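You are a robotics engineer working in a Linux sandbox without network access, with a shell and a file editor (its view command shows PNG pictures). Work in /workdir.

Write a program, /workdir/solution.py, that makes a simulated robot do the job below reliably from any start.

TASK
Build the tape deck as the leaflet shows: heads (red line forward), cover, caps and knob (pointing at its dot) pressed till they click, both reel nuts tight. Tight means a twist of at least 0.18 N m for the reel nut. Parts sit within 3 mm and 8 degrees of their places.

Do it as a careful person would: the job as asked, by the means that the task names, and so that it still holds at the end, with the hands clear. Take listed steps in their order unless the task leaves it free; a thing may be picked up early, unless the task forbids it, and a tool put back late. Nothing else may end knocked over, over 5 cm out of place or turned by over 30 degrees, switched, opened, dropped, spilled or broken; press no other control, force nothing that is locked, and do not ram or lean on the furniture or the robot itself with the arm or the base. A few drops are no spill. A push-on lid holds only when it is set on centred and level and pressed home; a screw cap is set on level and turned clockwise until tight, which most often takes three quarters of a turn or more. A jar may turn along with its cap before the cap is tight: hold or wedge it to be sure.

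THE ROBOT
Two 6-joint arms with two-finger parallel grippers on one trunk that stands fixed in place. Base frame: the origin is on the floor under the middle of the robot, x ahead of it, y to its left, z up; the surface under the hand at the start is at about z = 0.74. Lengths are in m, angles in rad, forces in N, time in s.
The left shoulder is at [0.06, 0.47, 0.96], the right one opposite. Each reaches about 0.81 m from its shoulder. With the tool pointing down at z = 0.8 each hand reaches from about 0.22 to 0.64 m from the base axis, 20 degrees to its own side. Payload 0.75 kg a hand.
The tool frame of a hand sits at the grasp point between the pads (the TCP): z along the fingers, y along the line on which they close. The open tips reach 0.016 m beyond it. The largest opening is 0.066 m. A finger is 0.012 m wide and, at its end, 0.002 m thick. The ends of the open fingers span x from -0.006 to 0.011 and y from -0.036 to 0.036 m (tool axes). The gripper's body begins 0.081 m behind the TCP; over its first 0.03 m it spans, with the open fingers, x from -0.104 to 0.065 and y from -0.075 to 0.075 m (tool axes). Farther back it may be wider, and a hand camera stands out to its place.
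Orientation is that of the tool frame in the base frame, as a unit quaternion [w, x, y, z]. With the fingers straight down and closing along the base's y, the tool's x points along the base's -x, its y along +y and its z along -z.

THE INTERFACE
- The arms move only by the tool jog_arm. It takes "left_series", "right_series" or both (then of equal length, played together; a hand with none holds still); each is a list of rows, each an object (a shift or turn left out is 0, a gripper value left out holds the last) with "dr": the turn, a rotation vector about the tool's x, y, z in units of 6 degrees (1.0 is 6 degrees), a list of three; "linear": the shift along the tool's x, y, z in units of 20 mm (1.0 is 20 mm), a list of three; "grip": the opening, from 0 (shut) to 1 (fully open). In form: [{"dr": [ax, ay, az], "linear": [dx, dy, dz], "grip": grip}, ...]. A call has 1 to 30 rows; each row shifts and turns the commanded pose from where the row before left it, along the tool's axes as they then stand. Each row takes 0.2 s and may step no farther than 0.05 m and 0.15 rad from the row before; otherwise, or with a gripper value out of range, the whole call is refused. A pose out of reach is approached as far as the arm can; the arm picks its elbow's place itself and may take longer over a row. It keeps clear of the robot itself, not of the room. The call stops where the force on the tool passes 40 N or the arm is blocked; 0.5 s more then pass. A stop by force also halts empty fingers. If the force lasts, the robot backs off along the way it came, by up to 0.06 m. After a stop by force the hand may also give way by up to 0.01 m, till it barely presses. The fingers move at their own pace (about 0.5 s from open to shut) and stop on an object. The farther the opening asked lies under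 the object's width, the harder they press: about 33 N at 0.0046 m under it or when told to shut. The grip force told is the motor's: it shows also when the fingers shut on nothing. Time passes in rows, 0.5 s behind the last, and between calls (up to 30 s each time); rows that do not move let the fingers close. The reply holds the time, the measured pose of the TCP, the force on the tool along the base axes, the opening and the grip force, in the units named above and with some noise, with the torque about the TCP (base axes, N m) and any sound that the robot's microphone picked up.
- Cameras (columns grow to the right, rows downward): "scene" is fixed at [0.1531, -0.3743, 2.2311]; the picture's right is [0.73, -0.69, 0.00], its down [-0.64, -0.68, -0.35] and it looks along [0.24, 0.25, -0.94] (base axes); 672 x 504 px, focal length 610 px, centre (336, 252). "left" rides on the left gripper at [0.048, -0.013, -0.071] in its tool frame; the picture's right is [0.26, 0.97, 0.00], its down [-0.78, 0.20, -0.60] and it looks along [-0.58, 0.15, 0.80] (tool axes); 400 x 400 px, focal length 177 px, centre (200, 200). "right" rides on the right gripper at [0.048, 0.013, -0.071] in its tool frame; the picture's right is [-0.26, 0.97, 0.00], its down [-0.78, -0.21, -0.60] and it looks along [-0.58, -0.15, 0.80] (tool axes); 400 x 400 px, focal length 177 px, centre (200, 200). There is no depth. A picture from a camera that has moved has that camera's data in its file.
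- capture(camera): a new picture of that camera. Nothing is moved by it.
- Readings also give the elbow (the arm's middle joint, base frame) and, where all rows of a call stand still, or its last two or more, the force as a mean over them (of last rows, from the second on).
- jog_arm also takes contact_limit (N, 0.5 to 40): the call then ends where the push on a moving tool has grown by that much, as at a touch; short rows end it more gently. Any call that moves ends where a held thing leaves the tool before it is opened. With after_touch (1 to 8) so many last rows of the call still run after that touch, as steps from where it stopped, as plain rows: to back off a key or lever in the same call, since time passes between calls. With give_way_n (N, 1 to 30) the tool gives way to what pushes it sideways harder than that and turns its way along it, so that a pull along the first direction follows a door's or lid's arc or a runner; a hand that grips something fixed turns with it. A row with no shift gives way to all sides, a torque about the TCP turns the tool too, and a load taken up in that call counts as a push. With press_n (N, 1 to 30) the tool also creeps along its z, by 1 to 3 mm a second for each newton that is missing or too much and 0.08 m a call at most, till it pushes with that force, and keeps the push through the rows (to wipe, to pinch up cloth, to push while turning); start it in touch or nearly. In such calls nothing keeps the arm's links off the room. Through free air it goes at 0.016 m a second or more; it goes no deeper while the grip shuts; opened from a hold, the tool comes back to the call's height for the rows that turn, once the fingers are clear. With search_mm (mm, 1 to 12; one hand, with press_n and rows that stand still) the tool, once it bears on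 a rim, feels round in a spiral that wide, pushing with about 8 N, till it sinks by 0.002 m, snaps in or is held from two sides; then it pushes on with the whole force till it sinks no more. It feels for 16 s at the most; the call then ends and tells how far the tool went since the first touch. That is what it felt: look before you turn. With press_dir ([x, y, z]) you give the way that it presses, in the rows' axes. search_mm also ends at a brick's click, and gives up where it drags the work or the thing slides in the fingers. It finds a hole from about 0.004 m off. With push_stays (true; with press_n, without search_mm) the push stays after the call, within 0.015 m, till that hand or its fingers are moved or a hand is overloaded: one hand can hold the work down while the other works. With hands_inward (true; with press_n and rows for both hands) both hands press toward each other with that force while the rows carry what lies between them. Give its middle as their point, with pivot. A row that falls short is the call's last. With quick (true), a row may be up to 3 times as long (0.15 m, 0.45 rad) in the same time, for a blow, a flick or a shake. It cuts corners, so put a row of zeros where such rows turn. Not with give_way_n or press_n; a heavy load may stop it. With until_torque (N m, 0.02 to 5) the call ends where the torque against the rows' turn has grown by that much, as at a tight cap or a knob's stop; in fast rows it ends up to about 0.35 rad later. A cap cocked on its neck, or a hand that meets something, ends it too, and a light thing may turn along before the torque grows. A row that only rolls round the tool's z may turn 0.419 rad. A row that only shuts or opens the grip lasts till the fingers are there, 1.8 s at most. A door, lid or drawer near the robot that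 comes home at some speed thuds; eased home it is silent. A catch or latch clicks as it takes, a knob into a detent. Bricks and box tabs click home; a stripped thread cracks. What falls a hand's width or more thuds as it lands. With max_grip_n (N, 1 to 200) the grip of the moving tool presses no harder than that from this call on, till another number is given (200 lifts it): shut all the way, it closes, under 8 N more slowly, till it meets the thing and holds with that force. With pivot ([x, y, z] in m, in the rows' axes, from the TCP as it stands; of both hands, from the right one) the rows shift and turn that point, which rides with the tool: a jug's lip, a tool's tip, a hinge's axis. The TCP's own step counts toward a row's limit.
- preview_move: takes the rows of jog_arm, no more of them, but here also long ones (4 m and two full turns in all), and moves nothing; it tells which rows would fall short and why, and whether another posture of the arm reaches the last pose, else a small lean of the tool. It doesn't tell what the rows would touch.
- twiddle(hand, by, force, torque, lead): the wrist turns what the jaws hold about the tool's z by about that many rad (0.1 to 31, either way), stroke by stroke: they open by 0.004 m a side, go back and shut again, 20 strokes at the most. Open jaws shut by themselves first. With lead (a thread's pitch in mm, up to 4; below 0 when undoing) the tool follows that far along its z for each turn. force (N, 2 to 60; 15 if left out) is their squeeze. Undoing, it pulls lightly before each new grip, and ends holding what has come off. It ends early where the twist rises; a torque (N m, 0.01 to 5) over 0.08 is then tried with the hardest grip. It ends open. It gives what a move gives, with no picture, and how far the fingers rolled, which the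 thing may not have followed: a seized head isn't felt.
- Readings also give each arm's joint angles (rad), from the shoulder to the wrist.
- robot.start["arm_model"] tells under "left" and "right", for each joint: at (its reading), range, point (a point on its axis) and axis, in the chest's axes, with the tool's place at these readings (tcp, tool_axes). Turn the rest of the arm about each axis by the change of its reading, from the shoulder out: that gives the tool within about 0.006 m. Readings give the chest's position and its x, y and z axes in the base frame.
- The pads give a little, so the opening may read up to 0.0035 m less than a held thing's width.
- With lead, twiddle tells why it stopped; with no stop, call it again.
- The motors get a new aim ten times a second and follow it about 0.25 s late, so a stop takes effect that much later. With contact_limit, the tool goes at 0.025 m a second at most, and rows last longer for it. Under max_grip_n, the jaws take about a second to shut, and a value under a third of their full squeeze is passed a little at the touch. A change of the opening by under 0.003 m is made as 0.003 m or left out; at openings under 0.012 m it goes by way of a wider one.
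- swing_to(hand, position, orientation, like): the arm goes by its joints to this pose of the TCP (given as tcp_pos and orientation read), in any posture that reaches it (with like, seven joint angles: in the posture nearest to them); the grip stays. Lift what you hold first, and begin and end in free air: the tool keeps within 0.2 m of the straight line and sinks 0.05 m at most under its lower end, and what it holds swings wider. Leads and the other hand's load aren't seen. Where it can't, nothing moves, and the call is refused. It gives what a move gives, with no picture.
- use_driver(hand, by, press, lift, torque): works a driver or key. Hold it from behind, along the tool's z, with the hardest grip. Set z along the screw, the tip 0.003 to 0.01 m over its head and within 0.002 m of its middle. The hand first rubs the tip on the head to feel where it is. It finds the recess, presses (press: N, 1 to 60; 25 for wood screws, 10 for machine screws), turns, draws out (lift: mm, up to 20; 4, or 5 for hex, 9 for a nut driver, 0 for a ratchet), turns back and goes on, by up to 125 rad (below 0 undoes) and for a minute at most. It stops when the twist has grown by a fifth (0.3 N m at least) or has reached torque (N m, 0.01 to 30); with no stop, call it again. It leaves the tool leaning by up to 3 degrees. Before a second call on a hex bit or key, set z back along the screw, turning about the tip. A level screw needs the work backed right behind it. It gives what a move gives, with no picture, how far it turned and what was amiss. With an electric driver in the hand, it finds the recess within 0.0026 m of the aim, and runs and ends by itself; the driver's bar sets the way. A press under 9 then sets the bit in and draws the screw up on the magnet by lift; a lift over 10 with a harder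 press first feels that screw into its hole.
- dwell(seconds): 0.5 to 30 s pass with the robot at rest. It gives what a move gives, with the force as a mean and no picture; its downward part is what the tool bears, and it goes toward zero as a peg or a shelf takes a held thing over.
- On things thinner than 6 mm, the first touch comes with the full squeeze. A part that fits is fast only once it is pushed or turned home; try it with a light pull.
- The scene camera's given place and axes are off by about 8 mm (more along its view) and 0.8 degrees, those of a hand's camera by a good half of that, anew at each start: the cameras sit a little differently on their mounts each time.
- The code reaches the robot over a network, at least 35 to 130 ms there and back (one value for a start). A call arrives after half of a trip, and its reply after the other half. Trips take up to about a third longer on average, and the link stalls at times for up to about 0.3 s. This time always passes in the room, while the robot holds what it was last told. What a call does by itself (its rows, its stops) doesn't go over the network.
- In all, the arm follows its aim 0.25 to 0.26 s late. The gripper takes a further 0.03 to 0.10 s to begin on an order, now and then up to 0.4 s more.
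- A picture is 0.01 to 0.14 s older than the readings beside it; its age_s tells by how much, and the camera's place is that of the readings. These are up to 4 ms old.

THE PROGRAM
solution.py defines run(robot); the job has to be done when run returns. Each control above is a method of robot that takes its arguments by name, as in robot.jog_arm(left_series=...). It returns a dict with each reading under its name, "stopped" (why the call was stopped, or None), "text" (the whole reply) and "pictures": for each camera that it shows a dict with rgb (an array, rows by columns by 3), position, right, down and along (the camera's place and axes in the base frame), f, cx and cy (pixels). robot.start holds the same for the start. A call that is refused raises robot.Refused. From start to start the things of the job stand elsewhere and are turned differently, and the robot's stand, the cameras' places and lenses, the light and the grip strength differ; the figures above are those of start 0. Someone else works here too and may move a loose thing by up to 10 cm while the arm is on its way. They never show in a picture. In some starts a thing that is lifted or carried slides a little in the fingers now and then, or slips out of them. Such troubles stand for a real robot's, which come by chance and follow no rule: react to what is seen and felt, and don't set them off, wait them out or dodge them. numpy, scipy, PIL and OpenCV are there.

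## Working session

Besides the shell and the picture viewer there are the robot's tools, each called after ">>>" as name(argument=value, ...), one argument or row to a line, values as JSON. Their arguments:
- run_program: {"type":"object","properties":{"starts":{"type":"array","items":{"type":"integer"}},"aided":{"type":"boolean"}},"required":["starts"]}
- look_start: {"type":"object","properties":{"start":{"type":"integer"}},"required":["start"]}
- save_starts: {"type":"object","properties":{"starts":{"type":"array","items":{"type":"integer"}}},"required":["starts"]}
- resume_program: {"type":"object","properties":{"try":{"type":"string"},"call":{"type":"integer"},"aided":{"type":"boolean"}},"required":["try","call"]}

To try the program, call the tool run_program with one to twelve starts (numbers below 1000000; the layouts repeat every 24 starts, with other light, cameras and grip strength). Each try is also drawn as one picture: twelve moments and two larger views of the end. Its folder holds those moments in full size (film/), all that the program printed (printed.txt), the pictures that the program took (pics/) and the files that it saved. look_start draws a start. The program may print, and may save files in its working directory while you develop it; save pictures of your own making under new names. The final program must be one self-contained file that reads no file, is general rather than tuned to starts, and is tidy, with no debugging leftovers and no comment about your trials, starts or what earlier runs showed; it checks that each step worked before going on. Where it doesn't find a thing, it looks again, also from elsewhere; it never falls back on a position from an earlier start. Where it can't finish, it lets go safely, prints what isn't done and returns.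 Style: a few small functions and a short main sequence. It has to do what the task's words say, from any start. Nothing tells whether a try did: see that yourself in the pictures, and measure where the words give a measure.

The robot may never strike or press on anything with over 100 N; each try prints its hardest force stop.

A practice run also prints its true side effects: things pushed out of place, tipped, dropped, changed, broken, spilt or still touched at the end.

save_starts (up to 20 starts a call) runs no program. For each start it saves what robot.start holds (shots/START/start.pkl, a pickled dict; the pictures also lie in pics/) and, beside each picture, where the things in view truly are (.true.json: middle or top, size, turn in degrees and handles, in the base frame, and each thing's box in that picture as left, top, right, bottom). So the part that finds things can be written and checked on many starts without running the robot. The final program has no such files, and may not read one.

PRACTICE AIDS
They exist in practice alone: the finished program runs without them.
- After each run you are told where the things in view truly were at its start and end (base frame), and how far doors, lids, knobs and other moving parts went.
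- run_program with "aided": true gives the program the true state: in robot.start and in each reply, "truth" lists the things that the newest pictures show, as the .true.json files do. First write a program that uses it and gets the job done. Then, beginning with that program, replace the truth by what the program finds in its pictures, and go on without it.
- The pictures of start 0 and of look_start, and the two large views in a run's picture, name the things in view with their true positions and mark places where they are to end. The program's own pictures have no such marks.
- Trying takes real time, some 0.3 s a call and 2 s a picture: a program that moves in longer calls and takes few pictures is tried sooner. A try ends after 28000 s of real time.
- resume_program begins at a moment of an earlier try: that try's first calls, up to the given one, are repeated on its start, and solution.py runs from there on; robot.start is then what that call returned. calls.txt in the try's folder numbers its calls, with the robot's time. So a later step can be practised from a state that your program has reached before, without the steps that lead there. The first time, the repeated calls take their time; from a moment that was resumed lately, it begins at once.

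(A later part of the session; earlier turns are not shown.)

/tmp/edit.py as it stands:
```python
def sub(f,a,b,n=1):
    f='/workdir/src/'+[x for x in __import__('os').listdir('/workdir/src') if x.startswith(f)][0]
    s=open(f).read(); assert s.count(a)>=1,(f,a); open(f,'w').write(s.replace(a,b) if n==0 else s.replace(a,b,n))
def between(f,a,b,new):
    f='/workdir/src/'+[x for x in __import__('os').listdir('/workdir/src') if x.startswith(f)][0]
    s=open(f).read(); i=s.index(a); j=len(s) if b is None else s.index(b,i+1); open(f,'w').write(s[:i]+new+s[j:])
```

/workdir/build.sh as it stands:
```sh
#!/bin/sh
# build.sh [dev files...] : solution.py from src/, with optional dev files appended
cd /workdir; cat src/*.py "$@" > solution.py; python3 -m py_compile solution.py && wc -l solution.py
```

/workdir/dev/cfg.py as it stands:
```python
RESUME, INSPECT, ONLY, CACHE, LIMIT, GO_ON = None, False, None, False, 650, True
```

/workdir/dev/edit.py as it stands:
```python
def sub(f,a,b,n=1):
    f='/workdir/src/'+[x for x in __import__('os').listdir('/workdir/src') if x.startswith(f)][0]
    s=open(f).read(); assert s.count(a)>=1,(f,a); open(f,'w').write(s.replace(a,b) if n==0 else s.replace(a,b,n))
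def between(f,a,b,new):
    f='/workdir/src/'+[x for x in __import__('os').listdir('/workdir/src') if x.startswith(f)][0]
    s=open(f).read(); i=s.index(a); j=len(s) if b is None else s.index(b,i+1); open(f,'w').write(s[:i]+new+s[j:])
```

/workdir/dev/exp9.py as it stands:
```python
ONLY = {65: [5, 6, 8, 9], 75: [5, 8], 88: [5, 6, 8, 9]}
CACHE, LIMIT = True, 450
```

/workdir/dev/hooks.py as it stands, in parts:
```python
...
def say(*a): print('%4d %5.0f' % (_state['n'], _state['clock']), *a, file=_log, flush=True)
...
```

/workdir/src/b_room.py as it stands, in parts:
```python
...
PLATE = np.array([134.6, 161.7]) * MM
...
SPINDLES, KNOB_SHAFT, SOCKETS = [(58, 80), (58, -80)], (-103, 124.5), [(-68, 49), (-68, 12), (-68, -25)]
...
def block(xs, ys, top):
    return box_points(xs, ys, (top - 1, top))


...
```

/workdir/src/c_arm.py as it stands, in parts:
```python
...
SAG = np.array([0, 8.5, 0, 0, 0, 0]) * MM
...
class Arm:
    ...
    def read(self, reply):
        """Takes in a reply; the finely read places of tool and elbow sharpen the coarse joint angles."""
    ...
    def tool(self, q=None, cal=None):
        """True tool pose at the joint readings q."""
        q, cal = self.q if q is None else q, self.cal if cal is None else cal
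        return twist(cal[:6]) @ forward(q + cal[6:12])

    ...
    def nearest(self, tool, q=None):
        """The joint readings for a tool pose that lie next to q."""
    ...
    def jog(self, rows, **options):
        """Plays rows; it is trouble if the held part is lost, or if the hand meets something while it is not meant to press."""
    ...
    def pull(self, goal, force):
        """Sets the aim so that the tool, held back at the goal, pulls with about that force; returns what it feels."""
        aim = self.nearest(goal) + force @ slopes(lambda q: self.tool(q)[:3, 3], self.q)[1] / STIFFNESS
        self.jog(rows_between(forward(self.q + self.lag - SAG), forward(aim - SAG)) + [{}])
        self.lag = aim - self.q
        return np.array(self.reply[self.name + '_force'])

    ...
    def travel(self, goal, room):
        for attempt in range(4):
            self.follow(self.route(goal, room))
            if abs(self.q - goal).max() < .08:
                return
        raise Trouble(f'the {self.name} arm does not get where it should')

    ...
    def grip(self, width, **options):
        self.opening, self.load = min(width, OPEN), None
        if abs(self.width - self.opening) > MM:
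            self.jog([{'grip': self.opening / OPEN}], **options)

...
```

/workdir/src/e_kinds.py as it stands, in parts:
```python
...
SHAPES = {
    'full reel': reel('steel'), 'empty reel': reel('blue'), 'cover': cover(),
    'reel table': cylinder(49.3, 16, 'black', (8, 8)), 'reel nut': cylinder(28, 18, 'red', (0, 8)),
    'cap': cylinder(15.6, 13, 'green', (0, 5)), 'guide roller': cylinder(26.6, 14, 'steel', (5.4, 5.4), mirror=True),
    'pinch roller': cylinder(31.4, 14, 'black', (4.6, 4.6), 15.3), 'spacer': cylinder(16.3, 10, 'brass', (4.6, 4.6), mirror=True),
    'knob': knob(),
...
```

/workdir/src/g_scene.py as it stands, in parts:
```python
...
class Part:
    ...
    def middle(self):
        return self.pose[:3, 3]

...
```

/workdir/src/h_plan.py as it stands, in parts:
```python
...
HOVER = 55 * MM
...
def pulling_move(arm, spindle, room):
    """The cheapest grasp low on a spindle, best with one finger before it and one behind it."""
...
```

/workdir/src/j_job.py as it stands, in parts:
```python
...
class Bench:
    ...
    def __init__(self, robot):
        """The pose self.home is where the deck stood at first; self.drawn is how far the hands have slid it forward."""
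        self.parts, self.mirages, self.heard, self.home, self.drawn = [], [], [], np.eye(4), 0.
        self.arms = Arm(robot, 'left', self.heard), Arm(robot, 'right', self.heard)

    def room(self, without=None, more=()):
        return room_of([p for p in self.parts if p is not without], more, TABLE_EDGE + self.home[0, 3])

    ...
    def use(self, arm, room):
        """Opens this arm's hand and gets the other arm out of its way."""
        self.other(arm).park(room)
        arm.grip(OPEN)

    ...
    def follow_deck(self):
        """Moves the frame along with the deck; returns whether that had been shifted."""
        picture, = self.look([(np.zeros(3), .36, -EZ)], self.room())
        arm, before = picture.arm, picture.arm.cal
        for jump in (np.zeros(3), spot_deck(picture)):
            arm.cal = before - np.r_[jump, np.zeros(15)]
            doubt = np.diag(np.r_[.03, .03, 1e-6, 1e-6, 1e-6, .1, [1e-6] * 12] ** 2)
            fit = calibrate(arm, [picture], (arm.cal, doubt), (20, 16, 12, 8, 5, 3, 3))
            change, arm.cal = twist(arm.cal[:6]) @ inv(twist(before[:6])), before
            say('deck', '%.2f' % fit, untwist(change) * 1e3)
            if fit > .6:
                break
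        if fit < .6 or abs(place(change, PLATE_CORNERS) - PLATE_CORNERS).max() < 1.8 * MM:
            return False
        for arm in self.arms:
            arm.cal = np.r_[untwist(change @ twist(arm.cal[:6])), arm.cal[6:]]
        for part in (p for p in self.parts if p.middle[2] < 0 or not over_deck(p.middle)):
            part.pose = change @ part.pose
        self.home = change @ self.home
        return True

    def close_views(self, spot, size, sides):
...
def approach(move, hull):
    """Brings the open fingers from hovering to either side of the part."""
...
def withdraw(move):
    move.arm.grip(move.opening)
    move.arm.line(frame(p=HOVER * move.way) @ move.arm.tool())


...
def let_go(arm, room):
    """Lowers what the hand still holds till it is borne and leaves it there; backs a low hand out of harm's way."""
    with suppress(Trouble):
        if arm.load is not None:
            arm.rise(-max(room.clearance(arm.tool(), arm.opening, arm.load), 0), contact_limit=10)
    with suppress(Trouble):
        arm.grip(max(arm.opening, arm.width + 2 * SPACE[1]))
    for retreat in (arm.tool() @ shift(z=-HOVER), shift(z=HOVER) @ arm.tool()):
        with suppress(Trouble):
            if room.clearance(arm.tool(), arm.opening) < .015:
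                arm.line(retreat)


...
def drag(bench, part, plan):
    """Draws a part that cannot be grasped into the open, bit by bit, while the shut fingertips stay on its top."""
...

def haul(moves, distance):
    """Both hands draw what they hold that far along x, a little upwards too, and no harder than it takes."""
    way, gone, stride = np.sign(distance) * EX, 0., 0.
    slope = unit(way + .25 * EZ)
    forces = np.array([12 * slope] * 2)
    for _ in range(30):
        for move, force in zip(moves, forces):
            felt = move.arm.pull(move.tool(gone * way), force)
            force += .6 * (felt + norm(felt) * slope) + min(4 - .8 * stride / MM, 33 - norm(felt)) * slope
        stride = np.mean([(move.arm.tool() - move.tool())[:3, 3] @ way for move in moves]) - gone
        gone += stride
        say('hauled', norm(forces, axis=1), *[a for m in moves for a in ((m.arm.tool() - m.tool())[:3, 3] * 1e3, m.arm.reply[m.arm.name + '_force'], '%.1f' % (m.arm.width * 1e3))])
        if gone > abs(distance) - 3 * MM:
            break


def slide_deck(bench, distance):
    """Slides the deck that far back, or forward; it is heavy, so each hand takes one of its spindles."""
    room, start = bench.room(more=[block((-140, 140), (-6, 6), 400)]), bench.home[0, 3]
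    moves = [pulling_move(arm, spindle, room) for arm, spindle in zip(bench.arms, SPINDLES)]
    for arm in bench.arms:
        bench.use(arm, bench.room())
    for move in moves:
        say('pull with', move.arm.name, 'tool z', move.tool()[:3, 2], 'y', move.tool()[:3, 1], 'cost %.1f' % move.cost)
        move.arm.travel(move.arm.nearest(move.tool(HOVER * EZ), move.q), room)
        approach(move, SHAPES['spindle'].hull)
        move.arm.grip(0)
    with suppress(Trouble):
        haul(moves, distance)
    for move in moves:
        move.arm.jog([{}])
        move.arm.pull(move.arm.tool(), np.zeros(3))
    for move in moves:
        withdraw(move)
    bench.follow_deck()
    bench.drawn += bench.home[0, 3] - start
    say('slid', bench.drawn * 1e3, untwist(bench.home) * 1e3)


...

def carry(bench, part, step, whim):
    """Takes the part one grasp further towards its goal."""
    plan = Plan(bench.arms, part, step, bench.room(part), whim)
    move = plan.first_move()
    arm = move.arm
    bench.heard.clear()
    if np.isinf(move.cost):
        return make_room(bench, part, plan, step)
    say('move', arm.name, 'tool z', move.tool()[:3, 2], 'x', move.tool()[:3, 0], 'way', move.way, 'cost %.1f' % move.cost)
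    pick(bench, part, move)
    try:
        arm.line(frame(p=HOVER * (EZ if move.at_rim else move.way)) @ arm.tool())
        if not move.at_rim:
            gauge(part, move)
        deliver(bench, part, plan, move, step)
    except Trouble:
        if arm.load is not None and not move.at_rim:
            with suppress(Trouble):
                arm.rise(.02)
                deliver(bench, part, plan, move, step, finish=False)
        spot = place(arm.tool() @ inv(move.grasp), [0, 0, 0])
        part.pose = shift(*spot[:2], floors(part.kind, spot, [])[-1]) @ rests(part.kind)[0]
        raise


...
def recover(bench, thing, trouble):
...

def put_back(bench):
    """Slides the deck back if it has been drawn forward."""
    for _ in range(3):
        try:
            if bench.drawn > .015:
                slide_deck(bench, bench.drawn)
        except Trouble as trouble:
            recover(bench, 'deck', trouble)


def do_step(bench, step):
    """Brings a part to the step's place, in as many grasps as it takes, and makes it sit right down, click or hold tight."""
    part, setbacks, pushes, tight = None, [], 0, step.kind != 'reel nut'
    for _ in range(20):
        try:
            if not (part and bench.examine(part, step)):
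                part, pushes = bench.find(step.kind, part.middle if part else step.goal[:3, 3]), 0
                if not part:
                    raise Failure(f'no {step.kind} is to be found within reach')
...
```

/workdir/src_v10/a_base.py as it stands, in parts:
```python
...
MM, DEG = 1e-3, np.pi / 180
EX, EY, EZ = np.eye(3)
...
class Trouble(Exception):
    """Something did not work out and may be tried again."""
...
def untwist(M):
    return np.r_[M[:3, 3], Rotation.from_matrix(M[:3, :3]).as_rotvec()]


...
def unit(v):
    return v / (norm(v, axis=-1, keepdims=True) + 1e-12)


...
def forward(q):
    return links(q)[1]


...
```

```bash
cd /workdir && cat > /tmp/e1.py <<'EOF'
exec(open('/workdir/dev/edit.py').read())
between('j_', 'def haul(', 'def slide_deck(', '''def haul(moves, distance):
    """Both hands draw what they hold that far along x, no harder than it takes, and bear some of its weight."""
    way, gone, stride = np.sign(distance) * EX, 0., 0.
    slope = unit(way + .6 * EZ)
    forces = np.array([16 * slope] * 2)
    for _ in range(30):
        for move, force in zip(moves, forces):
            felt = move.arm.pull(move.tool(gone * way), force)
            force += .6 * (felt + norm(felt) * slope) + min(3.5 - .7 * stride / MM, 40 - norm(force)) * slope
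        stride = np.mean([(move.arm.tool() - move.tool())[:3, 3] @ way for move in moves]) - gone
        gone += stride
        say('hauled', norm(forces, axis=1), *[a for m in moves for a in ((m.arm.tool() - m.tool())[:3, 3] * 1e3, m.arm.reply[m.arm.name + '_force'], '%.1f' % (m.arm.width * 1e3))])
        if gone > abs(distance) - 3 * MM or max((move.arm.tool() - move.tool())[2, 3] for move in moves) > .012:
            break
    for move in moves:
        move.arm.pull(move.tool(gone * way), np.zeros(3))


''')
sub('j_', '''    with suppress(Trouble):
        haul(moves, distance)
    for move in moves:
        move.arm.jog([{}])
        move.arm.pull(move.arm.tool(), np.zeros(3))
''', '''    try:
        haul(moves, distance)
    except Trouble:
        for arm in bench.arms:
            arm.lag = SAG
''')
EOF
python3 /tmp/e1.py; ./build.sh dev/hooks.py dev/cfg.py dev/exp8.py dev/exp9.py
```

```text
2203 solution.py
```

>>> run_program(
  starts=[65],
)

```text
start 65: the program ran to its end; ended at 1051 s after 719 calls; force stops 0; side effects: none; picture: runs/035_start65/film.png
truly, at the start (base frame, m): reel table middle [0.634, 0.353, 0.748], turned 153.0 degrees; full reel middle [0.583, 0.24, 0.782], turned -136.0 degrees; reel table middle [0.29, -0.308, 0.748], turned 108.0 degrees; empty reel middle [0.579, -0.343, 0.782], turned -63.0 degrees; roller spacer middle [0.397, 0.367, 0.745], turned 43.0 degrees; roller spacer middle [0.28, -0.077, 0.745], turned -41.0 degrees; roller spacer middle [0.333, 0.398, 0.745], turned -53.0 degrees; pinch roller middle [0.307, -0.388, 0.747], turned -12.0 degrees; reel nut middle [0.411, -0.445, 0.761], turned -151.0 degrees; reel nut middle [0.457, -0.505, 0.749], turned -50.0 degrees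; roller cap middle [0.354, -0.282, 0.758], turned 46.0 degrees; roller cap middle [0.356, -0.324, 0.758], turned -129.0 degrees; roller cap middle [0.328, -0.514, 0.746], turned 39.0 degrees; erase head middle [0.524, 0.155, 0.75], turned 97.0 degrees; record head middle [0.492, 0.403, 0.75], turned -155.0 degrees; play head middle [0.495, 0.252, 0.75], turned 85.0 degrees
truly, at the end (base frame, m): reel table middle [0.634, 0.353, 0.748], turned 153.0 degrees; full reel middle [0.583, 0.24, 0.782], turned -136.0 degrees; reel table middle [0.29, -0.308, 0.748], turned 108.0 degrees; empty reel middle [0.579, -0.343, 0.782], turned -63.0 degrees; roller spacer middle [0.428, -0.187, 0.82], turned -159.0 degrees; guide roller middle [0.428, -0.188, 0.832], turned 48.0 degrees; roller spacer middle [0.437, 0.088, 0.82], turned 21.0 degrees; guide roller middle [0.557, -0.425, 0.747], turned 36.0 degrees; roller spacer middle [0.333, 0.398, 0.745], turned -53.0 degrees; pinch roller middle [0.307, -0.388, 0.747], turned -12.0 degrees; reel nut middle [0.411, -0.445, 0.761], turned -151.0 degrees; reel nut middle [0.457, -0.505, 0.749], turned -50.0 degrees; roller cap middle [0.354, -0.282, 0.758], turned 46.0 degrees; roller cap middle [0.356, -0.324, 0.758], turned -129.0 degrees; roller cap middle [0.328, -0.514, 0.746], turned 39.0 degrees; erase head middle [0.524, 0.155, 0.75], turned 97.0 degrees
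FAILED 8 dev time limit
```

```bash
cd /workdir && grep -E "=====|haul|pull with|slid|TROUBLE|drag|move |FAILED" runs/035_start65/dev.txt | cut -c1-160 | awk '/hauled/{n++; if(n>16 && n%4) next} {print}' | head -70
```

```text
   2     6 ===== 5 spacer
  29    68 move right tool z [ 0.41 -0.29 -0.87] x [-0.7   0.51 -0.5 ] way [0. 0. 1.] cost 2.0
  57   135 ===== 6 spacer
  63   144 move left tool z [ 0.  0. -1.] x [-0.24 -0.97 -0.  ] way [0. 0. 1.] cost 3.0
  93   198 move right tool z [-0. -0. -1.] x [ 0.04  1.   -0.  ] way [0. 0. 1.] cost 0.2
 121   255 ===== 8 guide roller
 130   271 pull with left tool z [-0.   -0.61 -0.79] y [-1.  0.  0.] cost 0.5
 139   288 pull with right tool z [ 0.    0.26 -0.97] y [ 1. -0.  0.] cost 0.1
 149   304 hauled [19.81 20.32] [ 0.21  1.22 -0.44] [9.4, -2.1, -8.2] 7.8 [-0.42 -1.01 -0.16] [11.7, 3.0, -2.5] 7.8
 151   306 hauled [23.72 24.27] [-0.18  1.29 -0.43] [10.9, -1.4, -10.3] 7.8 [-0.58 -1.   -0.06] [13.8, 1.8, -5.0] 7.8
 153   308 hauled [27.43 27.98] [-0.29  1.36 -0.32] [14.6, -2.3, -11.0] 7.8 [-0.6  -1.03  0.33] [11.1, 0.9, -14.0] 7.8
 155   309 hauled [31.12 31.99] [-0.53  1.54 -0.21] [20.9, -3.1, -9.3] 7.8 [-0.64 -1.06  0.4 ] [22.7, 2.7, -9.2] 7.8
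 157   311 hauled [34.57 35.42] [-0.88  1.35 -0.02] [16.4, 0.9, -12.2] 7.8 [-1.39 -1.03  0.22] [16.7, -0.2, -14.2] 7.8
 159   313 hauled [37.56 38.68] [-1.33  1.72 -0.15] [20.6, 0.3, -10.2] 7.8 [-1.87 -1.01  0.26] [23.0, 0.9, -11.2] 7.8
 161   315 hauled [40.22 39.92] [-2.02  1.71 -0.12] [24.6, 1.3, -7.9] 7.8 [-2.5  -0.96  0.48] [19.9, -1.1, -13.8] 7.8
 163   317 hauled [40.03 40.28] [-3.81  1.6  -0.13] [17.6, 0.0, -12.4] 7.8 [-4.36 -1.08  0.79] [24.1, 0.8, -10.6] 7.8
 165   319 hauled [40.18 39.94] [-4.64  1.81  0.  ] [23.0, -0.5, -10.2] 7.8 [-5.98 -1.22  0.84] [22.3, -0.6, -14.3] 7.8
 167   321 hauled [39.95 40.21] [-5.79  1.76  0.14] [20.2, 0.9, -13.2] 7.8 [-7.82 -1.17  1.13] [22.2, 0.8, -10.9] 7.8
 169   323 hauled [40.35 40.16] [-7.84  1.7   0.06] [23.8, -2.5, -11.6] 7.8 [-8.76 -1.05  0.87] [22.1, 1.1, -12.4] 7.8
 171   325 hauled [40.01 40.11] [-8.53  1.82  0.42] [22.1, 0.4, -12.5] 7.8 [-9.47 -0.99  1.17] [23.0, 0.0, -12.2] 7.8
 173   327 hauled [40.16 39.83] [-9.71  1.69  0.22] [22.4, -1.7, -13.6] 7.8 [-10.23  -1.06   1.18] [19.5, -1.4, -14.5] 7.8
 175   329 hauled [40.42 40.28] [-10.46   1.76   0.38] [23.7, -2.4, -12.2] 7.8 [-11.77  -1.5    1.23] [22.2, 2.0, -12.2] 7.8
 177   331 hauled [40.28 40.1 ] [-11.55   1.4    0.3 ] [23.3, 0.7, -10.3] 7.8 [-12.29  -1.53   1.39] [21.9, 0.3, -12.1] 7.8
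 179   332 hauled [40.41 39.9 ] [-11.91   1.35   0.34] [23.3, -0.2, -10.6] 7.8 [-12.83  -1.4    1.42] [20.1, -2.6, -11.4] 7.8
 187   340 hauled [39.81 40.12] [-13.56   1.13   0.62] [19.8, 1.1, -13.8] 7.8 [-14.75  -1.62   1.84] [21.4, 0.9, -12.6] 7.8
 195   348 hauled [40.13 39.89] [-15.33   1.03   1.29] [21.8, -0.2, -11.6] 7.8 [-16.69  -1.56   2.01] [18.7, -2.2, -14.3] 7.8
 203   356 hauled [40.04 40.09] [-17.55   0.65   1.42] [22.2, 0.4, -12.3] 7.8 [-19.05  -1.81   2.72] [21.0, 1.2, -11.6] 7.8
 218   375 slid 18.657964813698747 [18.66  0.65  0.    0.   -0.01  7.79]
 228   398 pull with left tool z [-0.   -0.5  -0.87] y [-1.  0.  0.] cost 0.3
 234   408 pull with right tool z [ 0.    0.13 -0.99] y [ 1. -0.  0.] cost 0.1
 248   431 hauled [23.55 23.34] [-0.58  0.69 -0.94] [11.1, -1.7, -9.7] 7.8 [-0.57 -0.1   1.58] [9.9, 0.8, -4.0] 7.8
 256   438 hauled [38.59 37.29] [-0.93  0.97 -0.81] [25.5, -2.9, -7.8] 7.8 [-1.95 -0.27  1.93] [16.8, -0.6, -11.0] 7.8
 264   446 hauled [40.25 40.46] [-5.62  0.75 -0.3 ] [23.7, -0.7, -10.7] 7.8 [-5.79 -0.04  2.14] [21.6, 1.2, -9.1] 7.8
 272   454 hauled [40.19 39.84] [-7.88  0.59 -0.05] [23.9, -0.3, -11.7] 7.8 [-8.34 -0.12  2.79] [17.6, -1.1, -13.6] 7.8
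 280   462 hauled [39.96 40.36] [-9.83  0.55  0.81] [22.2, 0.3, -13.8] 7.8 [-10.63  -0.27   3.46] [20.6, 1.5, -9.8] 7.8
 288   469 hauled [40.17 39.79] [-11.29   0.34   0.88] [23.0, -0.7, -12.2] 7.8 [-11.85  -0.23   4.13] [17.6, -0.6, -14.6] 7.8
 296   477 hauled [40.21 40.07] [-13.05   0.35   1.09] [21.6, -0.7, -11.0] 7.8 [-13.5   -0.24   4.66] [20.1, -0.4, -9.5] 7.8
 304   485 hauled [39.75 40.11] [-14.69   0.07   1.1 ] [19.9, 1.9, -15.4] 7.8 [-15.35  -0.22   4.76] [19.3, 0.3, -10.2] 7.8
 315   500 slid 33.20988372044526 [33.21  1.35  0.01  0.   -0.01  8.86]
 324   516 pull with left tool z [-0.   -0.5  -0.87] y [-1.  0.  0.] cost 0.3
 330   526 pull with right tool z [ 0.    0.13 -0.99] y [ 1. -0.  0.] cost 0.1
 344   544 hauled [30.44 30.8 ] [-0.58  1.61 -2.84] [17.3, -2.6, -10.9] 7.8 [-1.04  0.36  1.18] [15.5, 1.5, -10.9] 7.8
 352   551 hauled [39.84 40.35] [-3.79  2.03 -2.12] [22.0, 1.3, -11.0] 7.8 [-4.58  0.53  1.44] [20.4, 1.0, -9.1] 7.8
 360   559 hauled [40.09 39.74] [-8.4   2.49 -2.09] [24.1, -0.3, -12.3] 7.8 [-8.03  0.66  2.29] [16.8, -1.5, -13.7] 7.8
 368   567 hauled [39.96 40.27] [-10.33   2.11  -1.9 ] [21.1, 0.8, -12.2] 7.8 [-9.96  0.85  2.56] [20.8, 0.9, -10.7] 7.8
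 376   574 hauled [40.   40.13] [-12.65   2.22  -1.52] [21.1, -0.1, -13.0] 7.8 [-12.47   0.51   3.17] [20.8, 1.1, -12.1] 7.8
 384   582 hauled [39.89 40.05] [-15.46   2.22  -1.19] [20.7, 1.8, -15.2] 7.8 [-15.19   0.84   3.4 ] [19.9, -0.5, -11.1] 7.8
 392   590 hauled [39.96 40.1 ] [-19.46   2.31  -0.39] [22.6, 0.3, -11.4] 7.8 [-18.74   1.38   3.87] [19.9, 0.6, -11.6] 7.8
 407   608 slid 53.048825968819415 [53.05  0.63  0.    0.   -0.    0.72]
 416   632 pull with left tool z [-0.   -0.38 -0.92] y [-1.  0.  0.] cost 0.2
 423   644 pull with right tool z [ 0.    0.13 -0.99] y [ 1. -0.  0.] cost 0.1
 435   660 hauled [24.22 24.8 ] [-0.16  1.   -0.17] [12.1, -2.7, -2.5] 7.8 [-0.69  0.01 -1.8 ] [17.0, 2.9, -9.9] 7.8
 443   668 hauled [37.67 38.21] [-2.96  1.22  0.52] [16.9, 2.1, -11.0] 7.8 [-3.57 -0.15 -1.07] [23.1, 0.2, -9.7] 7.8
 451   676 hauled [39.93 39.85] [-7.3   0.78  1.  ] [19.2, 1.7, -13.6] 7.8 [-9.77 -0.55 -0.59] [19.1, -1.6, -12.5] 7.8
 459   683 hauled [39.85 40.1 ] [-12.37   0.27   1.55] [18.8, 1.5, -14.5] 7.8 [-14.52  -0.73  -0.12] [21.6, 0.5, -12.0] 7.8
 467   691 hauled [40.52 39.84] [-16.81   0.34   1.98] [21.9, -2.6, -9.8] 7.8 [-18.64  -0.6    0.38] [19.0, -1.6, -12.7] 7.8
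 475   699 hauled [40.21 40.19] [-21.34   0.32   2.79] [20.8, -1.3, -11.1] 7.8 [-23.11  -0.47   0.57] [22.9, 0.6, -10.8] 7.8
 482   706 FAILED dev time limit
 486   711 ===== 9 guide roller
 496   735 pull with left tool z [-0.   -0.38 -0.92] y [-1.  0.  0.] cost 0.2
 505   751 pull with right tool z [ 0.    0.13 -0.99] y [ 1. -0.  0.] cost 0.1
 515   766 hauled [19.59 19.57] [-6.53 -0.5  -3.73] [5.1, 1.1, -2.4] 0.0 [-11.34   4.84  -2.32] [4.8, -0.7, -2.0] 0.0
 523   773 hauled [27.49 29.27] [-10.87  -2.76   7.07] [9.6, -0.2, -8.9] 0.0 [-12.65   3.84  -1.41] [17.6, 3.0, -9.9] 0.0
 531   781 hauled [40.36 39.81] [-13.32  -2.37   7.83] [20.1, -0.2, -8.3] 0.0 [-15.29   3.91  -0.75] [21.7, -0.7, -14.4] 0.0
 545   799 slid 83.61423823439101 [83.61  3.45  0.01  0.01 -0.02 19.63]
 552   815 move right tool z [ 0.36  0.49 -0.79] x [-0.47 -0.64 -0.61] way [0. 0. 1.] cost 3.2
 577   860 pull with left tool z [-0.   -0.26 -0.97] y [-1.  0.  0.] cost 0.1
 586   875 pull with right tool z [ 0.    0.13 -0.99] y [ 1. -0.  0.] cost 0.1
 599   894 hauled [23.83 23.28] [ 0.33  1.78 -2.72] [-10.8, 0.8, -7.5] 7.8 [ 0.01 -0.18  0.52] [-11.5, -1.4, -5.5] 7.8
 607   902 hauled [38.37 37.68] [ 1.19  1.36 -2.63] [-17.4, 0.7, -8.5] 7.8 [ 1.07 -0.3   1.14] [-15.9, -0.6, -8.4] 7.8
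```

```bash
cd /workdir && cat > /tmp/e1.py <<'EOF'
exec(open('/workdir/dev/edit.py').read())
between('j_', 'def haul(', 'def carry(', '''def haul(moves, distance):
    """Both hands draw what they hold that far along x, no harder than it takes, and bear some of its weight."""
    way, gone = np.sign(distance) * EX, [0., 0.]
    slope = unit(way + .6 * EZ)
    forces = np.array([16 * slope] * 2)
    while gone[-1] < abs(distance) - 2 * MM and (len(gone) < 20 or gone[-1] > gone[-12] + MM):
        for move, force in zip(moves, forces):
            felt = move.arm.pull(move.tool(gone[-1] * way), force)
            force += .6 * (felt + norm(felt) * slope) + min(3.5 - .7 * (gone[-1] - gone[-2]) / MM, 43 - norm(force)) * slope
        shifts = np.array([(move.arm.tool() - move.tool())[:3, 3] for move in moves])
        gone.append(shifts.mean(0) @ way)
        say('hauled', norm(forces, axis=1), *[a for m in moves for a in ((m.arm.tool() - m.tool())[:3, 3] * 1e3, m.arm.reply[m.arm.name + '_force'], '%.1f' % (m.arm.width * 1e3))])
        if shifts[:, 2].max() > .012:
            break
    for move in moves:
        move.arm.pull(move.tool(gone[-1] * way), np.zeros(3))


def slide_deck(bench, distance):
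    """Slides the heavy deck that far back or forward, with one hand at each spindle; returns whether it has moved."""
    room, bench.slid = bench.room(more=[block((-140, 140), (-6, 6), 400)]), True
    moves = [pulling_move(arm, spindle, room) for arm, spindle in zip(bench.arms, SPINDLES)]
    for arm in bench.arms:
        bench.use(arm, bench.room())
    for move in moves:
        say('pull with', move.arm.name, 'tool z', move.tool()[:3, 2], 'y', move.tool()[:3, 1], 'cost %.1f' % move.cost)
        move.arm.travel(move.arm.nearest(move.tool(HOVER * EZ), move.q), room)
        approach(move, SHAPES['spindle'].hull)
        move.arm.grip(0)
        if move.arm.width < 4 * MM:
            raise Trouble('the fingers have missed a spindle')
    try:
        haul(moves, distance)
    except Trouble:
        for arm in bench.arms:
            arm.lag = SAG
    for move in moves:
        withdraw(move)
    return bench.follow_deck()


def make_room(bench, part, plan, step):
    """Frees a part that cannot be grasped: the deck is drawn away from one close behind it, any other is drawn out."""
    in_line = [p for p in bench.parts if abs(p.middle[1]) < PLATE[1] + .03 and p.middle[2] < 0]
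    leeway = -PLATE[0] - bench.room().edge - .01 - max([.01] + [p.shape.size[0] for p in in_line if p.middle[0] < 0])
    behind, spindles_free = part in in_line and part.middle[0] > PLATE[0], step.goal[0, 3] < 0
    if not (behind and spindles_free and leeway > .01 and slide_deck(bench, -min(leeway, .03))):
        drag(bench, part, plan)


''')
sub('j_', '''        """The pose self.home is where the deck stood at first; self.drawn is how far the hands have slid it forward."""
        self.parts, self.mirages, self.heard, self.home, self.drawn = [], [], [], np.eye(4), 0.''', '''        """The pose self.home is where the deck stood at first; self.slid tells whether the hands have moved it."""
        self.parts, self.mirages, self.heard, self.home, self.slid = [], [], [], np.eye(4), False''')
between('j_', 'def put_back(', 'def do_step(', '''def put_back(bench):
    """Slides the deck back if it has been drawn forward."""
    for _ in range(5):
        try:
            if bench.slid and bench.home[0, 3] > .012:
                slide_deck(bench, min(bench.home[0, 3], .04))
        except Trouble as trouble:
            recover(bench, 'deck', trouble)
    bench.slid = False


''')
sub('j_', '''        self.home = change @ self.home
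''', '''        self.home = change @ self.home
        say('home', untwist(self.home) * 1e3)
''')
EOF
python3 /tmp/e1.py; cat > dev/exp9.py <<'EOF'
ONLY = {65: [5, 6, 8], 75: [5, 8], 88: [5, 6, 8, 9], 98: [5, 6, 8, 9]}
CACHE, LIMIT = True, 1400
EOF
./build.sh dev/hooks.py dev/cfg.py dev/exp8.py dev/exp9.py
```

```text
2204 solution.py
```

>>> run_program(
  starts=[65,88],
)

```text
start 65: the program ran to its end; ended at 864 s after 562 calls; force stops 0; side effects: none; picture: runs/036_start65/film.png
truly, at the start (base frame, m): reel table middle [0.634, 0.353, 0.748], turned 153.0 degrees; full reel middle [0.583, 0.24, 0.782], turned -136.0 degrees; reel table middle [0.29, -0.308, 0.748], turned 108.0 degrees; empty reel middle [0.579, -0.343, 0.782], turned -63.0 degrees; roller spacer middle [0.397, 0.367, 0.745], turned 43.0 degrees; roller spacer middle [0.28, -0.077, 0.745], turned -41.0 degrees; roller spacer middle [0.333, 0.398, 0.745], turned -53.0 degrees; pinch roller middle [0.307, -0.388, 0.747], turned -12.0 degrees; reel nut middle [0.411, -0.445, 0.761], turned -151.0 degrees; reel nut middle [0.457, -0.505, 0.749], turned -50.0 degrees; roller cap middle [0.354, -0.282, 0.758], turned 46.0 degrees; roller cap middle [0.356, -0.324, 0.758], turned -129.0 degrees; roller cap middle [0.328, -0.514, 0.746], turned 39.0 degrees; erase head middle [0.524, 0.155, 0.75], turned 97.0 degrees; record head middle [0.492, 0.403, 0.75], turned -155.0 degrees; play head middle [0.495, 0.252, 0.75], turned 85.0 degrees
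truly, at the end (base frame, m): reel table middle [0.634, 0.353, 0.748], turned 153.0 degrees; full reel middle [0.583, 0.24, 0.782], turned -136.0 degrees; reel table middle [0.29, -0.308, 0.748], turned 108.0 degrees; empty reel middle [0.579, -0.343, 0.782], turned -63.0 degrees; roller spacer middle [0.422, 0.429, 0.745], turned 43.0 degrees; guide roller middle [0.45, 0.086, 0.832], turned 65.0 degrees; roller spacer middle [0.45, 0.086, 0.82], turned -70.0 degrees; guide roller middle [0.557, -0.425, 0.747], turned 36.0 degrees; roller spacer middle [0.438, -0.189, 0.82], turned 65.0 degrees; pinch roller middle [0.307, -0.388, 0.747], turned -12.0 degrees; reel nut middle [0.411, -0.445, 0.761], turned -151.0 degrees; reel nut middle [0.457, -0.505, 0.749], turned -50.0 degrees; roller cap middle [0.354, -0.282, 0.758], turned 46.0 degrees; roller cap middle [0.356, -0.324, 0.758], turned -129.0 degrees; roller cap middle [0.328, -0.514, 0.746], turned 39.0 degrees; erase head middle [0.524, 0.155, 0.75], turned 97.0 degrees

start 88: the program ran to its end; ended at 531 s after 262 calls; force stops 0; side effects: none; picture: runs/036_start88/film.png
truly, at the start (base frame, m): reel table middle [0.631, 0.295, 0.748], turned -91.0 degrees; full reel middle [0.564, 0.186, 0.782], turned -102.0 degrees; reel table middle [0.715, -0.494, 0.748], turned -112.0 degrees; empty reel middle [0.544, -0.457, 0.782], turned -83.0 degrees; roller spacer middle [0.711, 0.212, 0.745], turned -9.0 degrees; guide roller middle [0.648, -0.207, 0.747], turned -26.0 degrees; roller spacer middle [0.422, 0.198, 0.757], turned 145.0 degrees; guide roller middle [0.33, -0.402, 0.753], turned 22.0 degrees; roller spacer middle [0.266, 0.18, 0.745], turned 175.0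 degrees; pinch roller middle [0.509, -0.639, 0.747], turned 112.0 degrees; reel nut middle [0.396, -0.599, 0.754], turned -10.0 degrees; reel nut middle [0.498, -0.537, 0.749], turned -77.0 degrees; roller cap middle [0.303, -0.362, 0.746], turned 4.0 degrees; roller cap middle [0.278, -0.486, 0.746], turned 116.0 degrees; roller cap middle [0.319, -0.466, 0.746], turned 4.0 degrees; erase head middle [0.619, 0.086, 0.75], turned 80.0 degrees
truly, at the end (base frame, m): reel table middle [0.631, 0.295, 0.748], turned -91.0 degrees; full reel middle [0.564, 0.186, 0.782], turned -102.0 degrees; reel table middle [0.715, -0.494, 0.748], turned -112.0 degrees; empty reel middle [0.544, -0.457, 0.782], turned -83.0 degrees; roller spacer middle [0.711, 0.212, 0.745], turned -9.0 degrees; guide roller middle [0.432, -0.012, 0.832], turned -13.0 degrees; guide roller middle [0.432, -0.288, 0.832], turned 121.0 degrees; roller spacer middle [0.432, -0.288, 0.82], turned -5.0 degrees; pinch roller middle [0.509, -0.639, 0.747], turned 112.0 degrees; reel nut middle [0.396, -0.599, 0.754], turned -10.0 degrees; reel nut middle [0.498, -0.537, 0.749], turned -77.0 degrees; roller cap middle [0.303, -0.362, 0.746], turned 4.0 degrees; roller cap middle [0.278, -0.486, 0.746], turned 116.0 degrees; roller cap middle [0.319, -0.466, 0.746], turned 4.0 degrees; erase head middle [0.619, 0.086, 0.75], turned 80.0 degrees; record head middle [0.447, 0.275, 0.75], turned -164.0 degrees
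```

```bash
cd /workdir && for s in 65 88; do grep -E "=====|haul|home|TROUBLE|drag|move |FAILED|examined" runs/036_start$s/dev.txt | cut -c1-150 | awk '/hauled/{n++; if(n%16) next} {print}' | head -60; done
```

```text
   2     6 ===== 5 spacer
   9    22 move left tool z [-0.03 -0.26 -0.97] x [-0.11 -0.96  0.26] way [0. 0. 1.] cost 0.6
  35    83 examined spacer [ 0.31 -0.33  0.92  0.    0.    0.  ] score 0.69
  35    83 ===== 6 spacer
  61   139 move left tool z [-0. -0. -1.] x [ 0.97  0.22 -0.  ] way [0. 0. 1.] cost 3.0
  87   186 move right tool z [ 0.  0. -1.] x [-0.64 -0.77 -0.  ] way [0. 0. 1.] cost 0.2
 112   241 examined spacer [-0.22 -0.22  0.46  0.    0.    0.  ] score 0.92
 112   241 ===== 8 guide roller
 167   312 hauled [43.01 43.26] [-16.97   1.47   0.09] [18.5, 1.0, -10.3] 7.8 [-18.06  -0.84   1.4 ] [22.1, 1.9, -12.9] 7.8
 193   341 home [28.33  0.48  0.    0.   -0.    3.89]
 235   401 hauled [42.81 42.94] [-2.95  0.77  0.31] [20.0, 1.5, -15.6] 7.8 [-4.37 -0.74 -0.6 ] [21.1, -1.3, -11.1] 7.8
 267   432 hauled [42.71 43.34] [-18.09  -2.1    1.52] [19.7, -0.1, -16.1] 7.8 [-21.8   -3.01   1.2 ] [21.7, 1.4, -8.9] 7.8
 297   466 home [56.1   3.51  0.01  0.01 -0.02 21.52]
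 330   522 hauled [38.27 37.49] [-1.37  1.08 -0.09] [19.8, -0.9, -9.2] 7.8 [-1.9  -0.88 -0.4 ] [19.0, -0.5, -10.5] 7.8
 362   553 hauled [43.21 42.96] [-21.45  -0.36   2.31] [23.7, -1.4, -13.0] 7.8 [-22.91  -1.81   1.83] [19.9, -0.1, -12.7] 7.8
 374   569 home [78.93  4.98  0.02  0.01 -0.02 26.62]
 381   586 move right tool z [ 0.35  0.5  -0.79] x [-0.45 -0.65 -0.61] way [0. 0. 1.] cost 3.3
 415   660 examined guide roller [0.04 1.16 1.04 0.   0.   0.  ] score 0.40
 465   731 home [45.09  4.56  0.02  0.02 -0.04 41.46]
 491   769 hauled [34.19 34.09] [ 0.73 -0.8  -0.38] [-18.6, 1.7, -12.4] 7.8 [ 0.92 -1.38  0.41] [-17.4, 2.5, -11.9] 7.8
 510   792 home [22.41  3.59  0.02  0.02 -0.04 42.71]
 552   847 TROUBLE a pose is out of reach
 561   860 home [-9.75  3.    0.03  0.02 -0.04 45.39]
   2     6 ===== 5 spacer
   8    18 move left tool z [ 0.25 -0.07 -0.97] x [ 0.93 -0.27  0.26] way [0. 0. 1.] cost 0.6
  34    81 examined spacer [ 1.37 -1.05  0.98  0.    0.    0.  ] score 0.75
  34    81 ===== 6 spacer
  43   101 move right tool z [-0.04  0.61 -0.79] x [-0.05  0.79  0.61] way [0. 0. 1.] cost 2.1
  70   168 examined spacer [ 0.34 -0.07 -0.13  0.    0.    0.  ] score 0.61
  70   168 ===== 8 guide roller
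 118   250 home [ 2.54 -0.04 -0.   -0.   -0.   -0.44]
 163   330 drag right tool z [ 0.16  0.32 -0.93] x [0.93 0.27 0.25] at [4.14 4.14 7.  ] by [  -0. -150.    0.] cost 3.2
 172   352 dragged [  4.58 -15.85  -1.82] [4.6, 3.0, 4.4] [0.04, 0.01, 0.02]
 173   354 dragged [  4.03 -47.24  -2.43] [4.2, 2.9, 3.8] [0.06, 0.03, 0.0]
 174   357 dragged [  2.34 -75.44  -2.57] [5.9, 3.3, 4.5] [0.05, 0.0, -0.01]
 175   359 dragged [   2.47 -105.57   -2.38] [3.1, 2.9, 3.4] [0.08, -0.03, -0.01]
 176   361 dragged [   2.32 -134.45   -2.27] [3.6, 0.8, 3.8] [0.03, -0.04, -0.02]
 177   364 dragged [   1.94 -163.74   -2.6 ] [4.8, 2.2, 4.0] [0.02, 0.0, 0.0]
 182   370 home [ 4.37  0.87 -0.   -0.   -0.   -1.53]
 188   385 move right tool z [ 0.13 -0.02 -0.99] x [ 0.98 -0.17  0.13] way [0. 0. 1.] cost 0.5
 221   453 examined guide roller [2.21 1.81 0.96 0.   0.   0.  ] score 0.43
 223   458 home [ 2.33  0.33 -0.   -0.   -0.   -1.6 ]
 227   464 examined guide roller [0.34 0.07 1.1  0.   0.   0.  ] score 0.45
 229   468 ===== 9 guide roller
 235   480 move right tool z [-0.04  0.   -1.  ] x [-1.    0.06  0.04] way [0. 0. 1.] cost 0.6
 259   523 examined guide roller [-0.93  0.69 -0.03  0.    0.    0.  ] score 0.40
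```

```bash
cd /workdir && awk '$1>=420 && $1<=560' runs/036_start65/dev.txt | grep -E "haul|home|pull with" | cut -c1-150; awk '$1>=546 && $1<=556' runs/036_start65/jog.txt | cut -c1-220; grep hauled runs/036_start88/dev.txt | cut -c1-150 | awk 'NR%3==0' | head -20
```

```text
 421   674 pull with left tool z [-0.   -0.26 -0.97] y [-1.  0.  0.] cost 0.1
 427   686 pull with right tool z [ 0.    0.13 -0.99] y [ 1. -0.  0.] cost 0.1
 437   700 hauled [20.77 19.63] [ 0.1   1.48 -2.24] [-10.8, 1.3, -14.5] 7.8 [-0.05  0.22 -0.46] [-8.0, 1.0, -3.2] 7.8
 439   702 hauled [24.4 23.1] [ 0.21  1.45 -2.29] [-10.8, 0.6, -8.0] 7.8 [ 0.16  0.14 -0.61] [-10.1, -0.6, -6.3] 7.8
 441   704 hauled [27.62 26.56] [ 0.32  1.44 -2.27] [-13.2, 0.0, -5.4] 7.8 [ 0.18  0.17 -0.61] [-12.3, 0.3, -9.6] 7.8
 443   706 hauled [31.08 30.03] [ 0.43  1.47 -2.19] [-16.2, 1.1, -9.4] 7.8 [ 0.35  0.21 -0.73] [-14.8, -1.0, -8.3] 7.8
 445   708 hauled [34.5  33.49] [ 0.63  1.48 -2.28] [-16.1, -0.2, -10.4] 7.8 [ 0.36  0.17 -0.79] [-14.7, 0.1, -10.7] 7.8
 447   709 hauled [38.37 36.98] [ 0.99  1.24 -2.32] [-21.1, 3.9, -14.3] 7.8 [ 1.23  0.28 -0.4 ] [-18.2, -1.2, -8.8] 7.8
 449   711 hauled [41.4  40.21] [ 3.3   1.69 -0.82] [-19.8, 0.7, -10.8] 7.8 [3.9  0.23 0.78] [-16.6, -0.5, -13.3] 7.8
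 451   713 hauled [43.78 42.02] [9.81 2.03 3.11] [-19.3, 1.8, -17.2] 8.1 [ 9.11 -0.37  3.35] [-17.7, 2.0, -11.0] 8.1
 453   715 hauled [43.6  42.18] [18.4   1.64  8.02] [-20.5, 0.8, -16.3] 8.1 [22.64 -1.75 11.85] [-16.0, 0.1, -16.4] 8.1
 455   717 hauled [39.91 37.99] [30.15  2.58 11.51] [-26.7, 4.6, -10.8] 8.1 [32.35 -1.84 14.45] [-21.8, -2.7, -10.9] 8.1
 465   731 home [45.09  4.56  0.02  0.02 -0.04 41.46]
 467   736 pull with left tool z [-0.   -0.38 -0.92] y [-1.  0.  0.] cost 0.3
 474   748 pull with right tool z [ 0.    0.13 -0.99] y [ 1. -0.  0.] cost 0.1
 483   762 hauled [19.63 19.76] [ 0.51 -0.53 -0.44] [-7.3, -1.4, -5.7] 7.8 [ 0.73 -1.36  0.26] [-9.1, -2.1, -3.7] 7.8
 485   763 hauled [22.94 23.48] [ 0.69 -0.56 -0.52] [-13.5, 2.4, -10.5] 7.8 [ 0.73 -1.27  0.35] [-14.8, -3.7, -6.3] 7.8
 487   765 hauled [26.55 27.2 ] [ 0.65 -0.72 -0.51] [-13.5, -0.6, -10.5] 7.8 [ 0.73 -1.29  0.27] [-14.2, -2.6, -10.0] 7.8
 489   767 hauled [30.53 30.77] [ 0.67 -0.84 -0.46] [-18.3, 1.9, -14.8] 7.8 [ 0.71 -1.33  0.4 ] [-18.1, -1.0, -11.4] 7.8
 491   769 hauled [34.19 34.09] [ 0.73 -0.8  -0.38] [-18.6, 1.7, -12.4] 7.8 [ 0.92 -1.38  0.41] [-17.4, 2.5, -11.9] 7.8
 493   771 hauled [37.78 38.26] [ 1.26 -0.93 -0.28] [-16.9, 2.7, -5.5] 7.8 [ 1.96 -1.44  1.04] [-18.4, -2.7, -5.7] 7.8
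 495   773 hauled [40.99 41.26] [ 2.4  -0.92  0.19] [-21.9, 3.0, -11.5] 7.8 [ 3.26 -1.43  1.94] [-18.6, -0.4, -10.1] 7.8
 497   775 hauled [43.32 43.6 ] [ 7.12 -0.01  2.83] [-19.0, -1.5, -16.3] 8.1 [11.3  -1.55  6.57] [-14.8, 3.0, -18.4] 8.1
 499   777 hauled [42.8  42.98] [16.97  1.03  8.54] [-23.3, 1.6, -17.0] 8.1 [21.94 -3.1  13.49] [-19.9, 1.3, -17.2] 8.1
 510   792 home [22.41  3.59  0.02  0.02 -0.04 42.71]
 512   797 pull with left tool z [-0.   -0.5  -0.87] y [-1.  0.  0.] cost 0.5
 520   810 pull with right tool z [ 0.    0.13 -0.99] y [ 1. -0.  0.] cost 0.1
 531   827 hauled [19.53 19.56] [ 0.39 -0.12 -1.9 ] [-11.0, 1.0, -6.5] 7.8 [ 0.2  -1.09 -1.03] [-11.0, -0.8, -5.3] 7.8
 533   828 hauled [23.03 22.88] [ 0.47 -0.   -1.87] [-11.8, 0.9, -10.0] 7.8 [ 0.09 -1.08 -0.88] [-11.2, -0.7, -6.8] 7.8
 535   830 hauled [26.66 26.7 ] [ 0.56  0.05 -1.92] [-13.3, 1.3, -9.1] 7.8 [ 0.11 -1.06 -0.95] [-15.1, -3.2, -10.2] 7.8
 537   832 hauled [30.22 30.1 ] [ 0.62 -0.11 -1.97] [-11.9, -0.7, -9.0] 7.8 [ 0.24 -1.09 -1.01] [-16.0, 1.5, -9.8] 7.8
 539   834 hauled [33.65 33.53] [ 0.71 -0.34 -1.86] [-14.8, 0.3, -8.9] 7.8 [ 0.46 -1.04 -0.98] [-16.9, -0.1, -9.9] 7.8
 541   836 hauled [37.11 37.7 ] [ 1.16 -0.29 -1.86] [-16.6, 1.4, -10.2] 7.8 [ 1.39 -0.92 -0.29] [-14.8, 1.3, -16.5] 7.8
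 543   838 hauled [40.21 40.88] [ 2.42 -0.03 -1.27] [-19.7, 0.7, -12.9] 7.8 [ 3.51 -0.67  0.51] [-19.3, -0.3, -6.0] 7.8
 545   840 hauled [42.64 43.51] [ 5.05  0.53 -0.07] [-19.6, 1.2, -12.8] 7.8 [10.12 -0.6   3.74] [-17.3, 2.2, -16.1] 8.1
 547   842 hauled [43.31 43.39] [16.25  1.59  9.11] [-22.9, 2.2, -16.5] 8.1 [20.05 -2.08 11.21] [-17.9, -0.2, -14.7] 8.1
 549   844 hauled [39.88 39.74] [28.17  2.45 14.21] [-24.7, 3.6, -13.9] 8.1 [31.45 -3.31 15.55] [-19.5, -1.0, -13.6] 8.1
546 840.9 l pull 2   q [ -629   986   784  -446  1091 -1989] tip [74.92 78.02 18.12] w 8.1 F [-22.9, 2.2, -16.5] T [0.13, 0.39, -0.14] G 32.9 | left joints allow a turn about the tool's z of: [5.061, -1.047]
547 842.0 r pull 2   q [ 593  788 1063   65 1152 2089] tip [ 79.03 -80.94  19.38] w 8.1 F [-17.9, -0.2, -14.7] T [-0.08, 0.38, 0.09] G 33.1 | right joints allow a turn about the tool's z of: [0.873, -5.061]
548 842.9 l pull 2   q [ -618  1035   670  -431  1149 -2012] tip [86.93 78.89 23.23] w 8.1 F [-24.7, 3.6, -13.9] T [0.29, 0.39, -0.14] G 33.1 | left joints allow a turn about the tool's z of: [5.061, -1.047]
549 843.9 r pull 2   q [ 579  817  994   66 1190 2082] tip [ 90.49 -82.14  23.73] w 8.1 F [-19.5, -1.0, -13.6] T [-0.17, 0.55, 0.12] G 33.2 | right joints allow a turn about the tool's z of: [0.873, -5.061]
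550 845.2 l pull 4   q [ -602  1140   454  -437  1300 -2046] tip [91.68 80.93 24.81] w 7.8 F [-10.6, 12.5, 10.1] T [-0.05, 0.07, -0.11] G 32.4 | left joints allow a turn about the tool's z of: [5.061, -0.873]
551 846.4 r pull 3   q [ 571  862  907   83 1278 2076] tip [ 90.81 -82.29  23.52] w 7.8 F [-9.2, -6.5, 10.3] T [0.04, 0.15, 0.08] G 33.3 | right joints allow a turn about the tool's z of: [0.873, -5.061]
552 847.3 l grip 1   q [ -608  1154   472  -433  1272 -2046] tip [90.47 79.08 10.53] w 23.7 F [1.7, -1.5, 0.5] T [0.07, 0.05, -0.03] G 0.0 | left joints allow a turn about the tool's z of: [5.061, -0.873]
553 848.1 l grip 1   q [ -609  1161   449  -432  1289 -2049] tip [90.08 78.45 12.98] w 28.9 F [-3.8, 2.4, 0.6] T [0.0, -0.01, -0.07] G 0.1 | left joints allow a turn about the tool's z of: [5.061, -0.873]
554 849.5 l follow 4   q [ -564  1007   586  -443  1344 -2017] tip [ 87.97 109.01  62.47] w 28.9 F [-0.4, -1.1, -1.8] T [-0.02, -0.02, -0.04] G 0.2 | left joints allow a turn about the tool's z of: [5.061, -1.047]
555 850.7 r grip 1   q [ 571  885  899   87 1269 2072] tip [ 91.49 -81.07  13.26] w 12.9 F [0.5, -0.3, 0.6] T [-0.03, 0.02, -0.04] G 0.0 | right joints allow a turn about the tool's z of: [0.873, -5.061]
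556 852.1 r follow 4   q [ 560  809  847   84 1408 2073] tip [ 88.12 -90.92  70.88] w 12.9 F [0.0, 1.1, -1.7] T [0.0, 0.01, 0.04] G 0.0 | right joints allow a turn about the tool's z of: [0.873, -5.061]
 102   230 hauled [26.93 27.6 ] [ 0.09  0.18 -1.11] [11.7, -0.8, -10.9] 7.8 [-0.33  0.32  1.1 ] [17.3, 1.0, -5.3] 7.8
 108   236 hauled [37.83 37.51] [-1.06  0.39 -1.24] [17.8, -0.8, -13.8] 7.8 [-2.22  0.27  1.71] [20.8, 0.3, -10.5] 7.8
 149   311 hauled [28.41 27.1 ] [ 0.29  1.54 -1.09] [20.0, -4.0, -9.1] 7.8 [-0.47 -0.55  1.62] [15.9, 1.4, -9.2] 7.8
```

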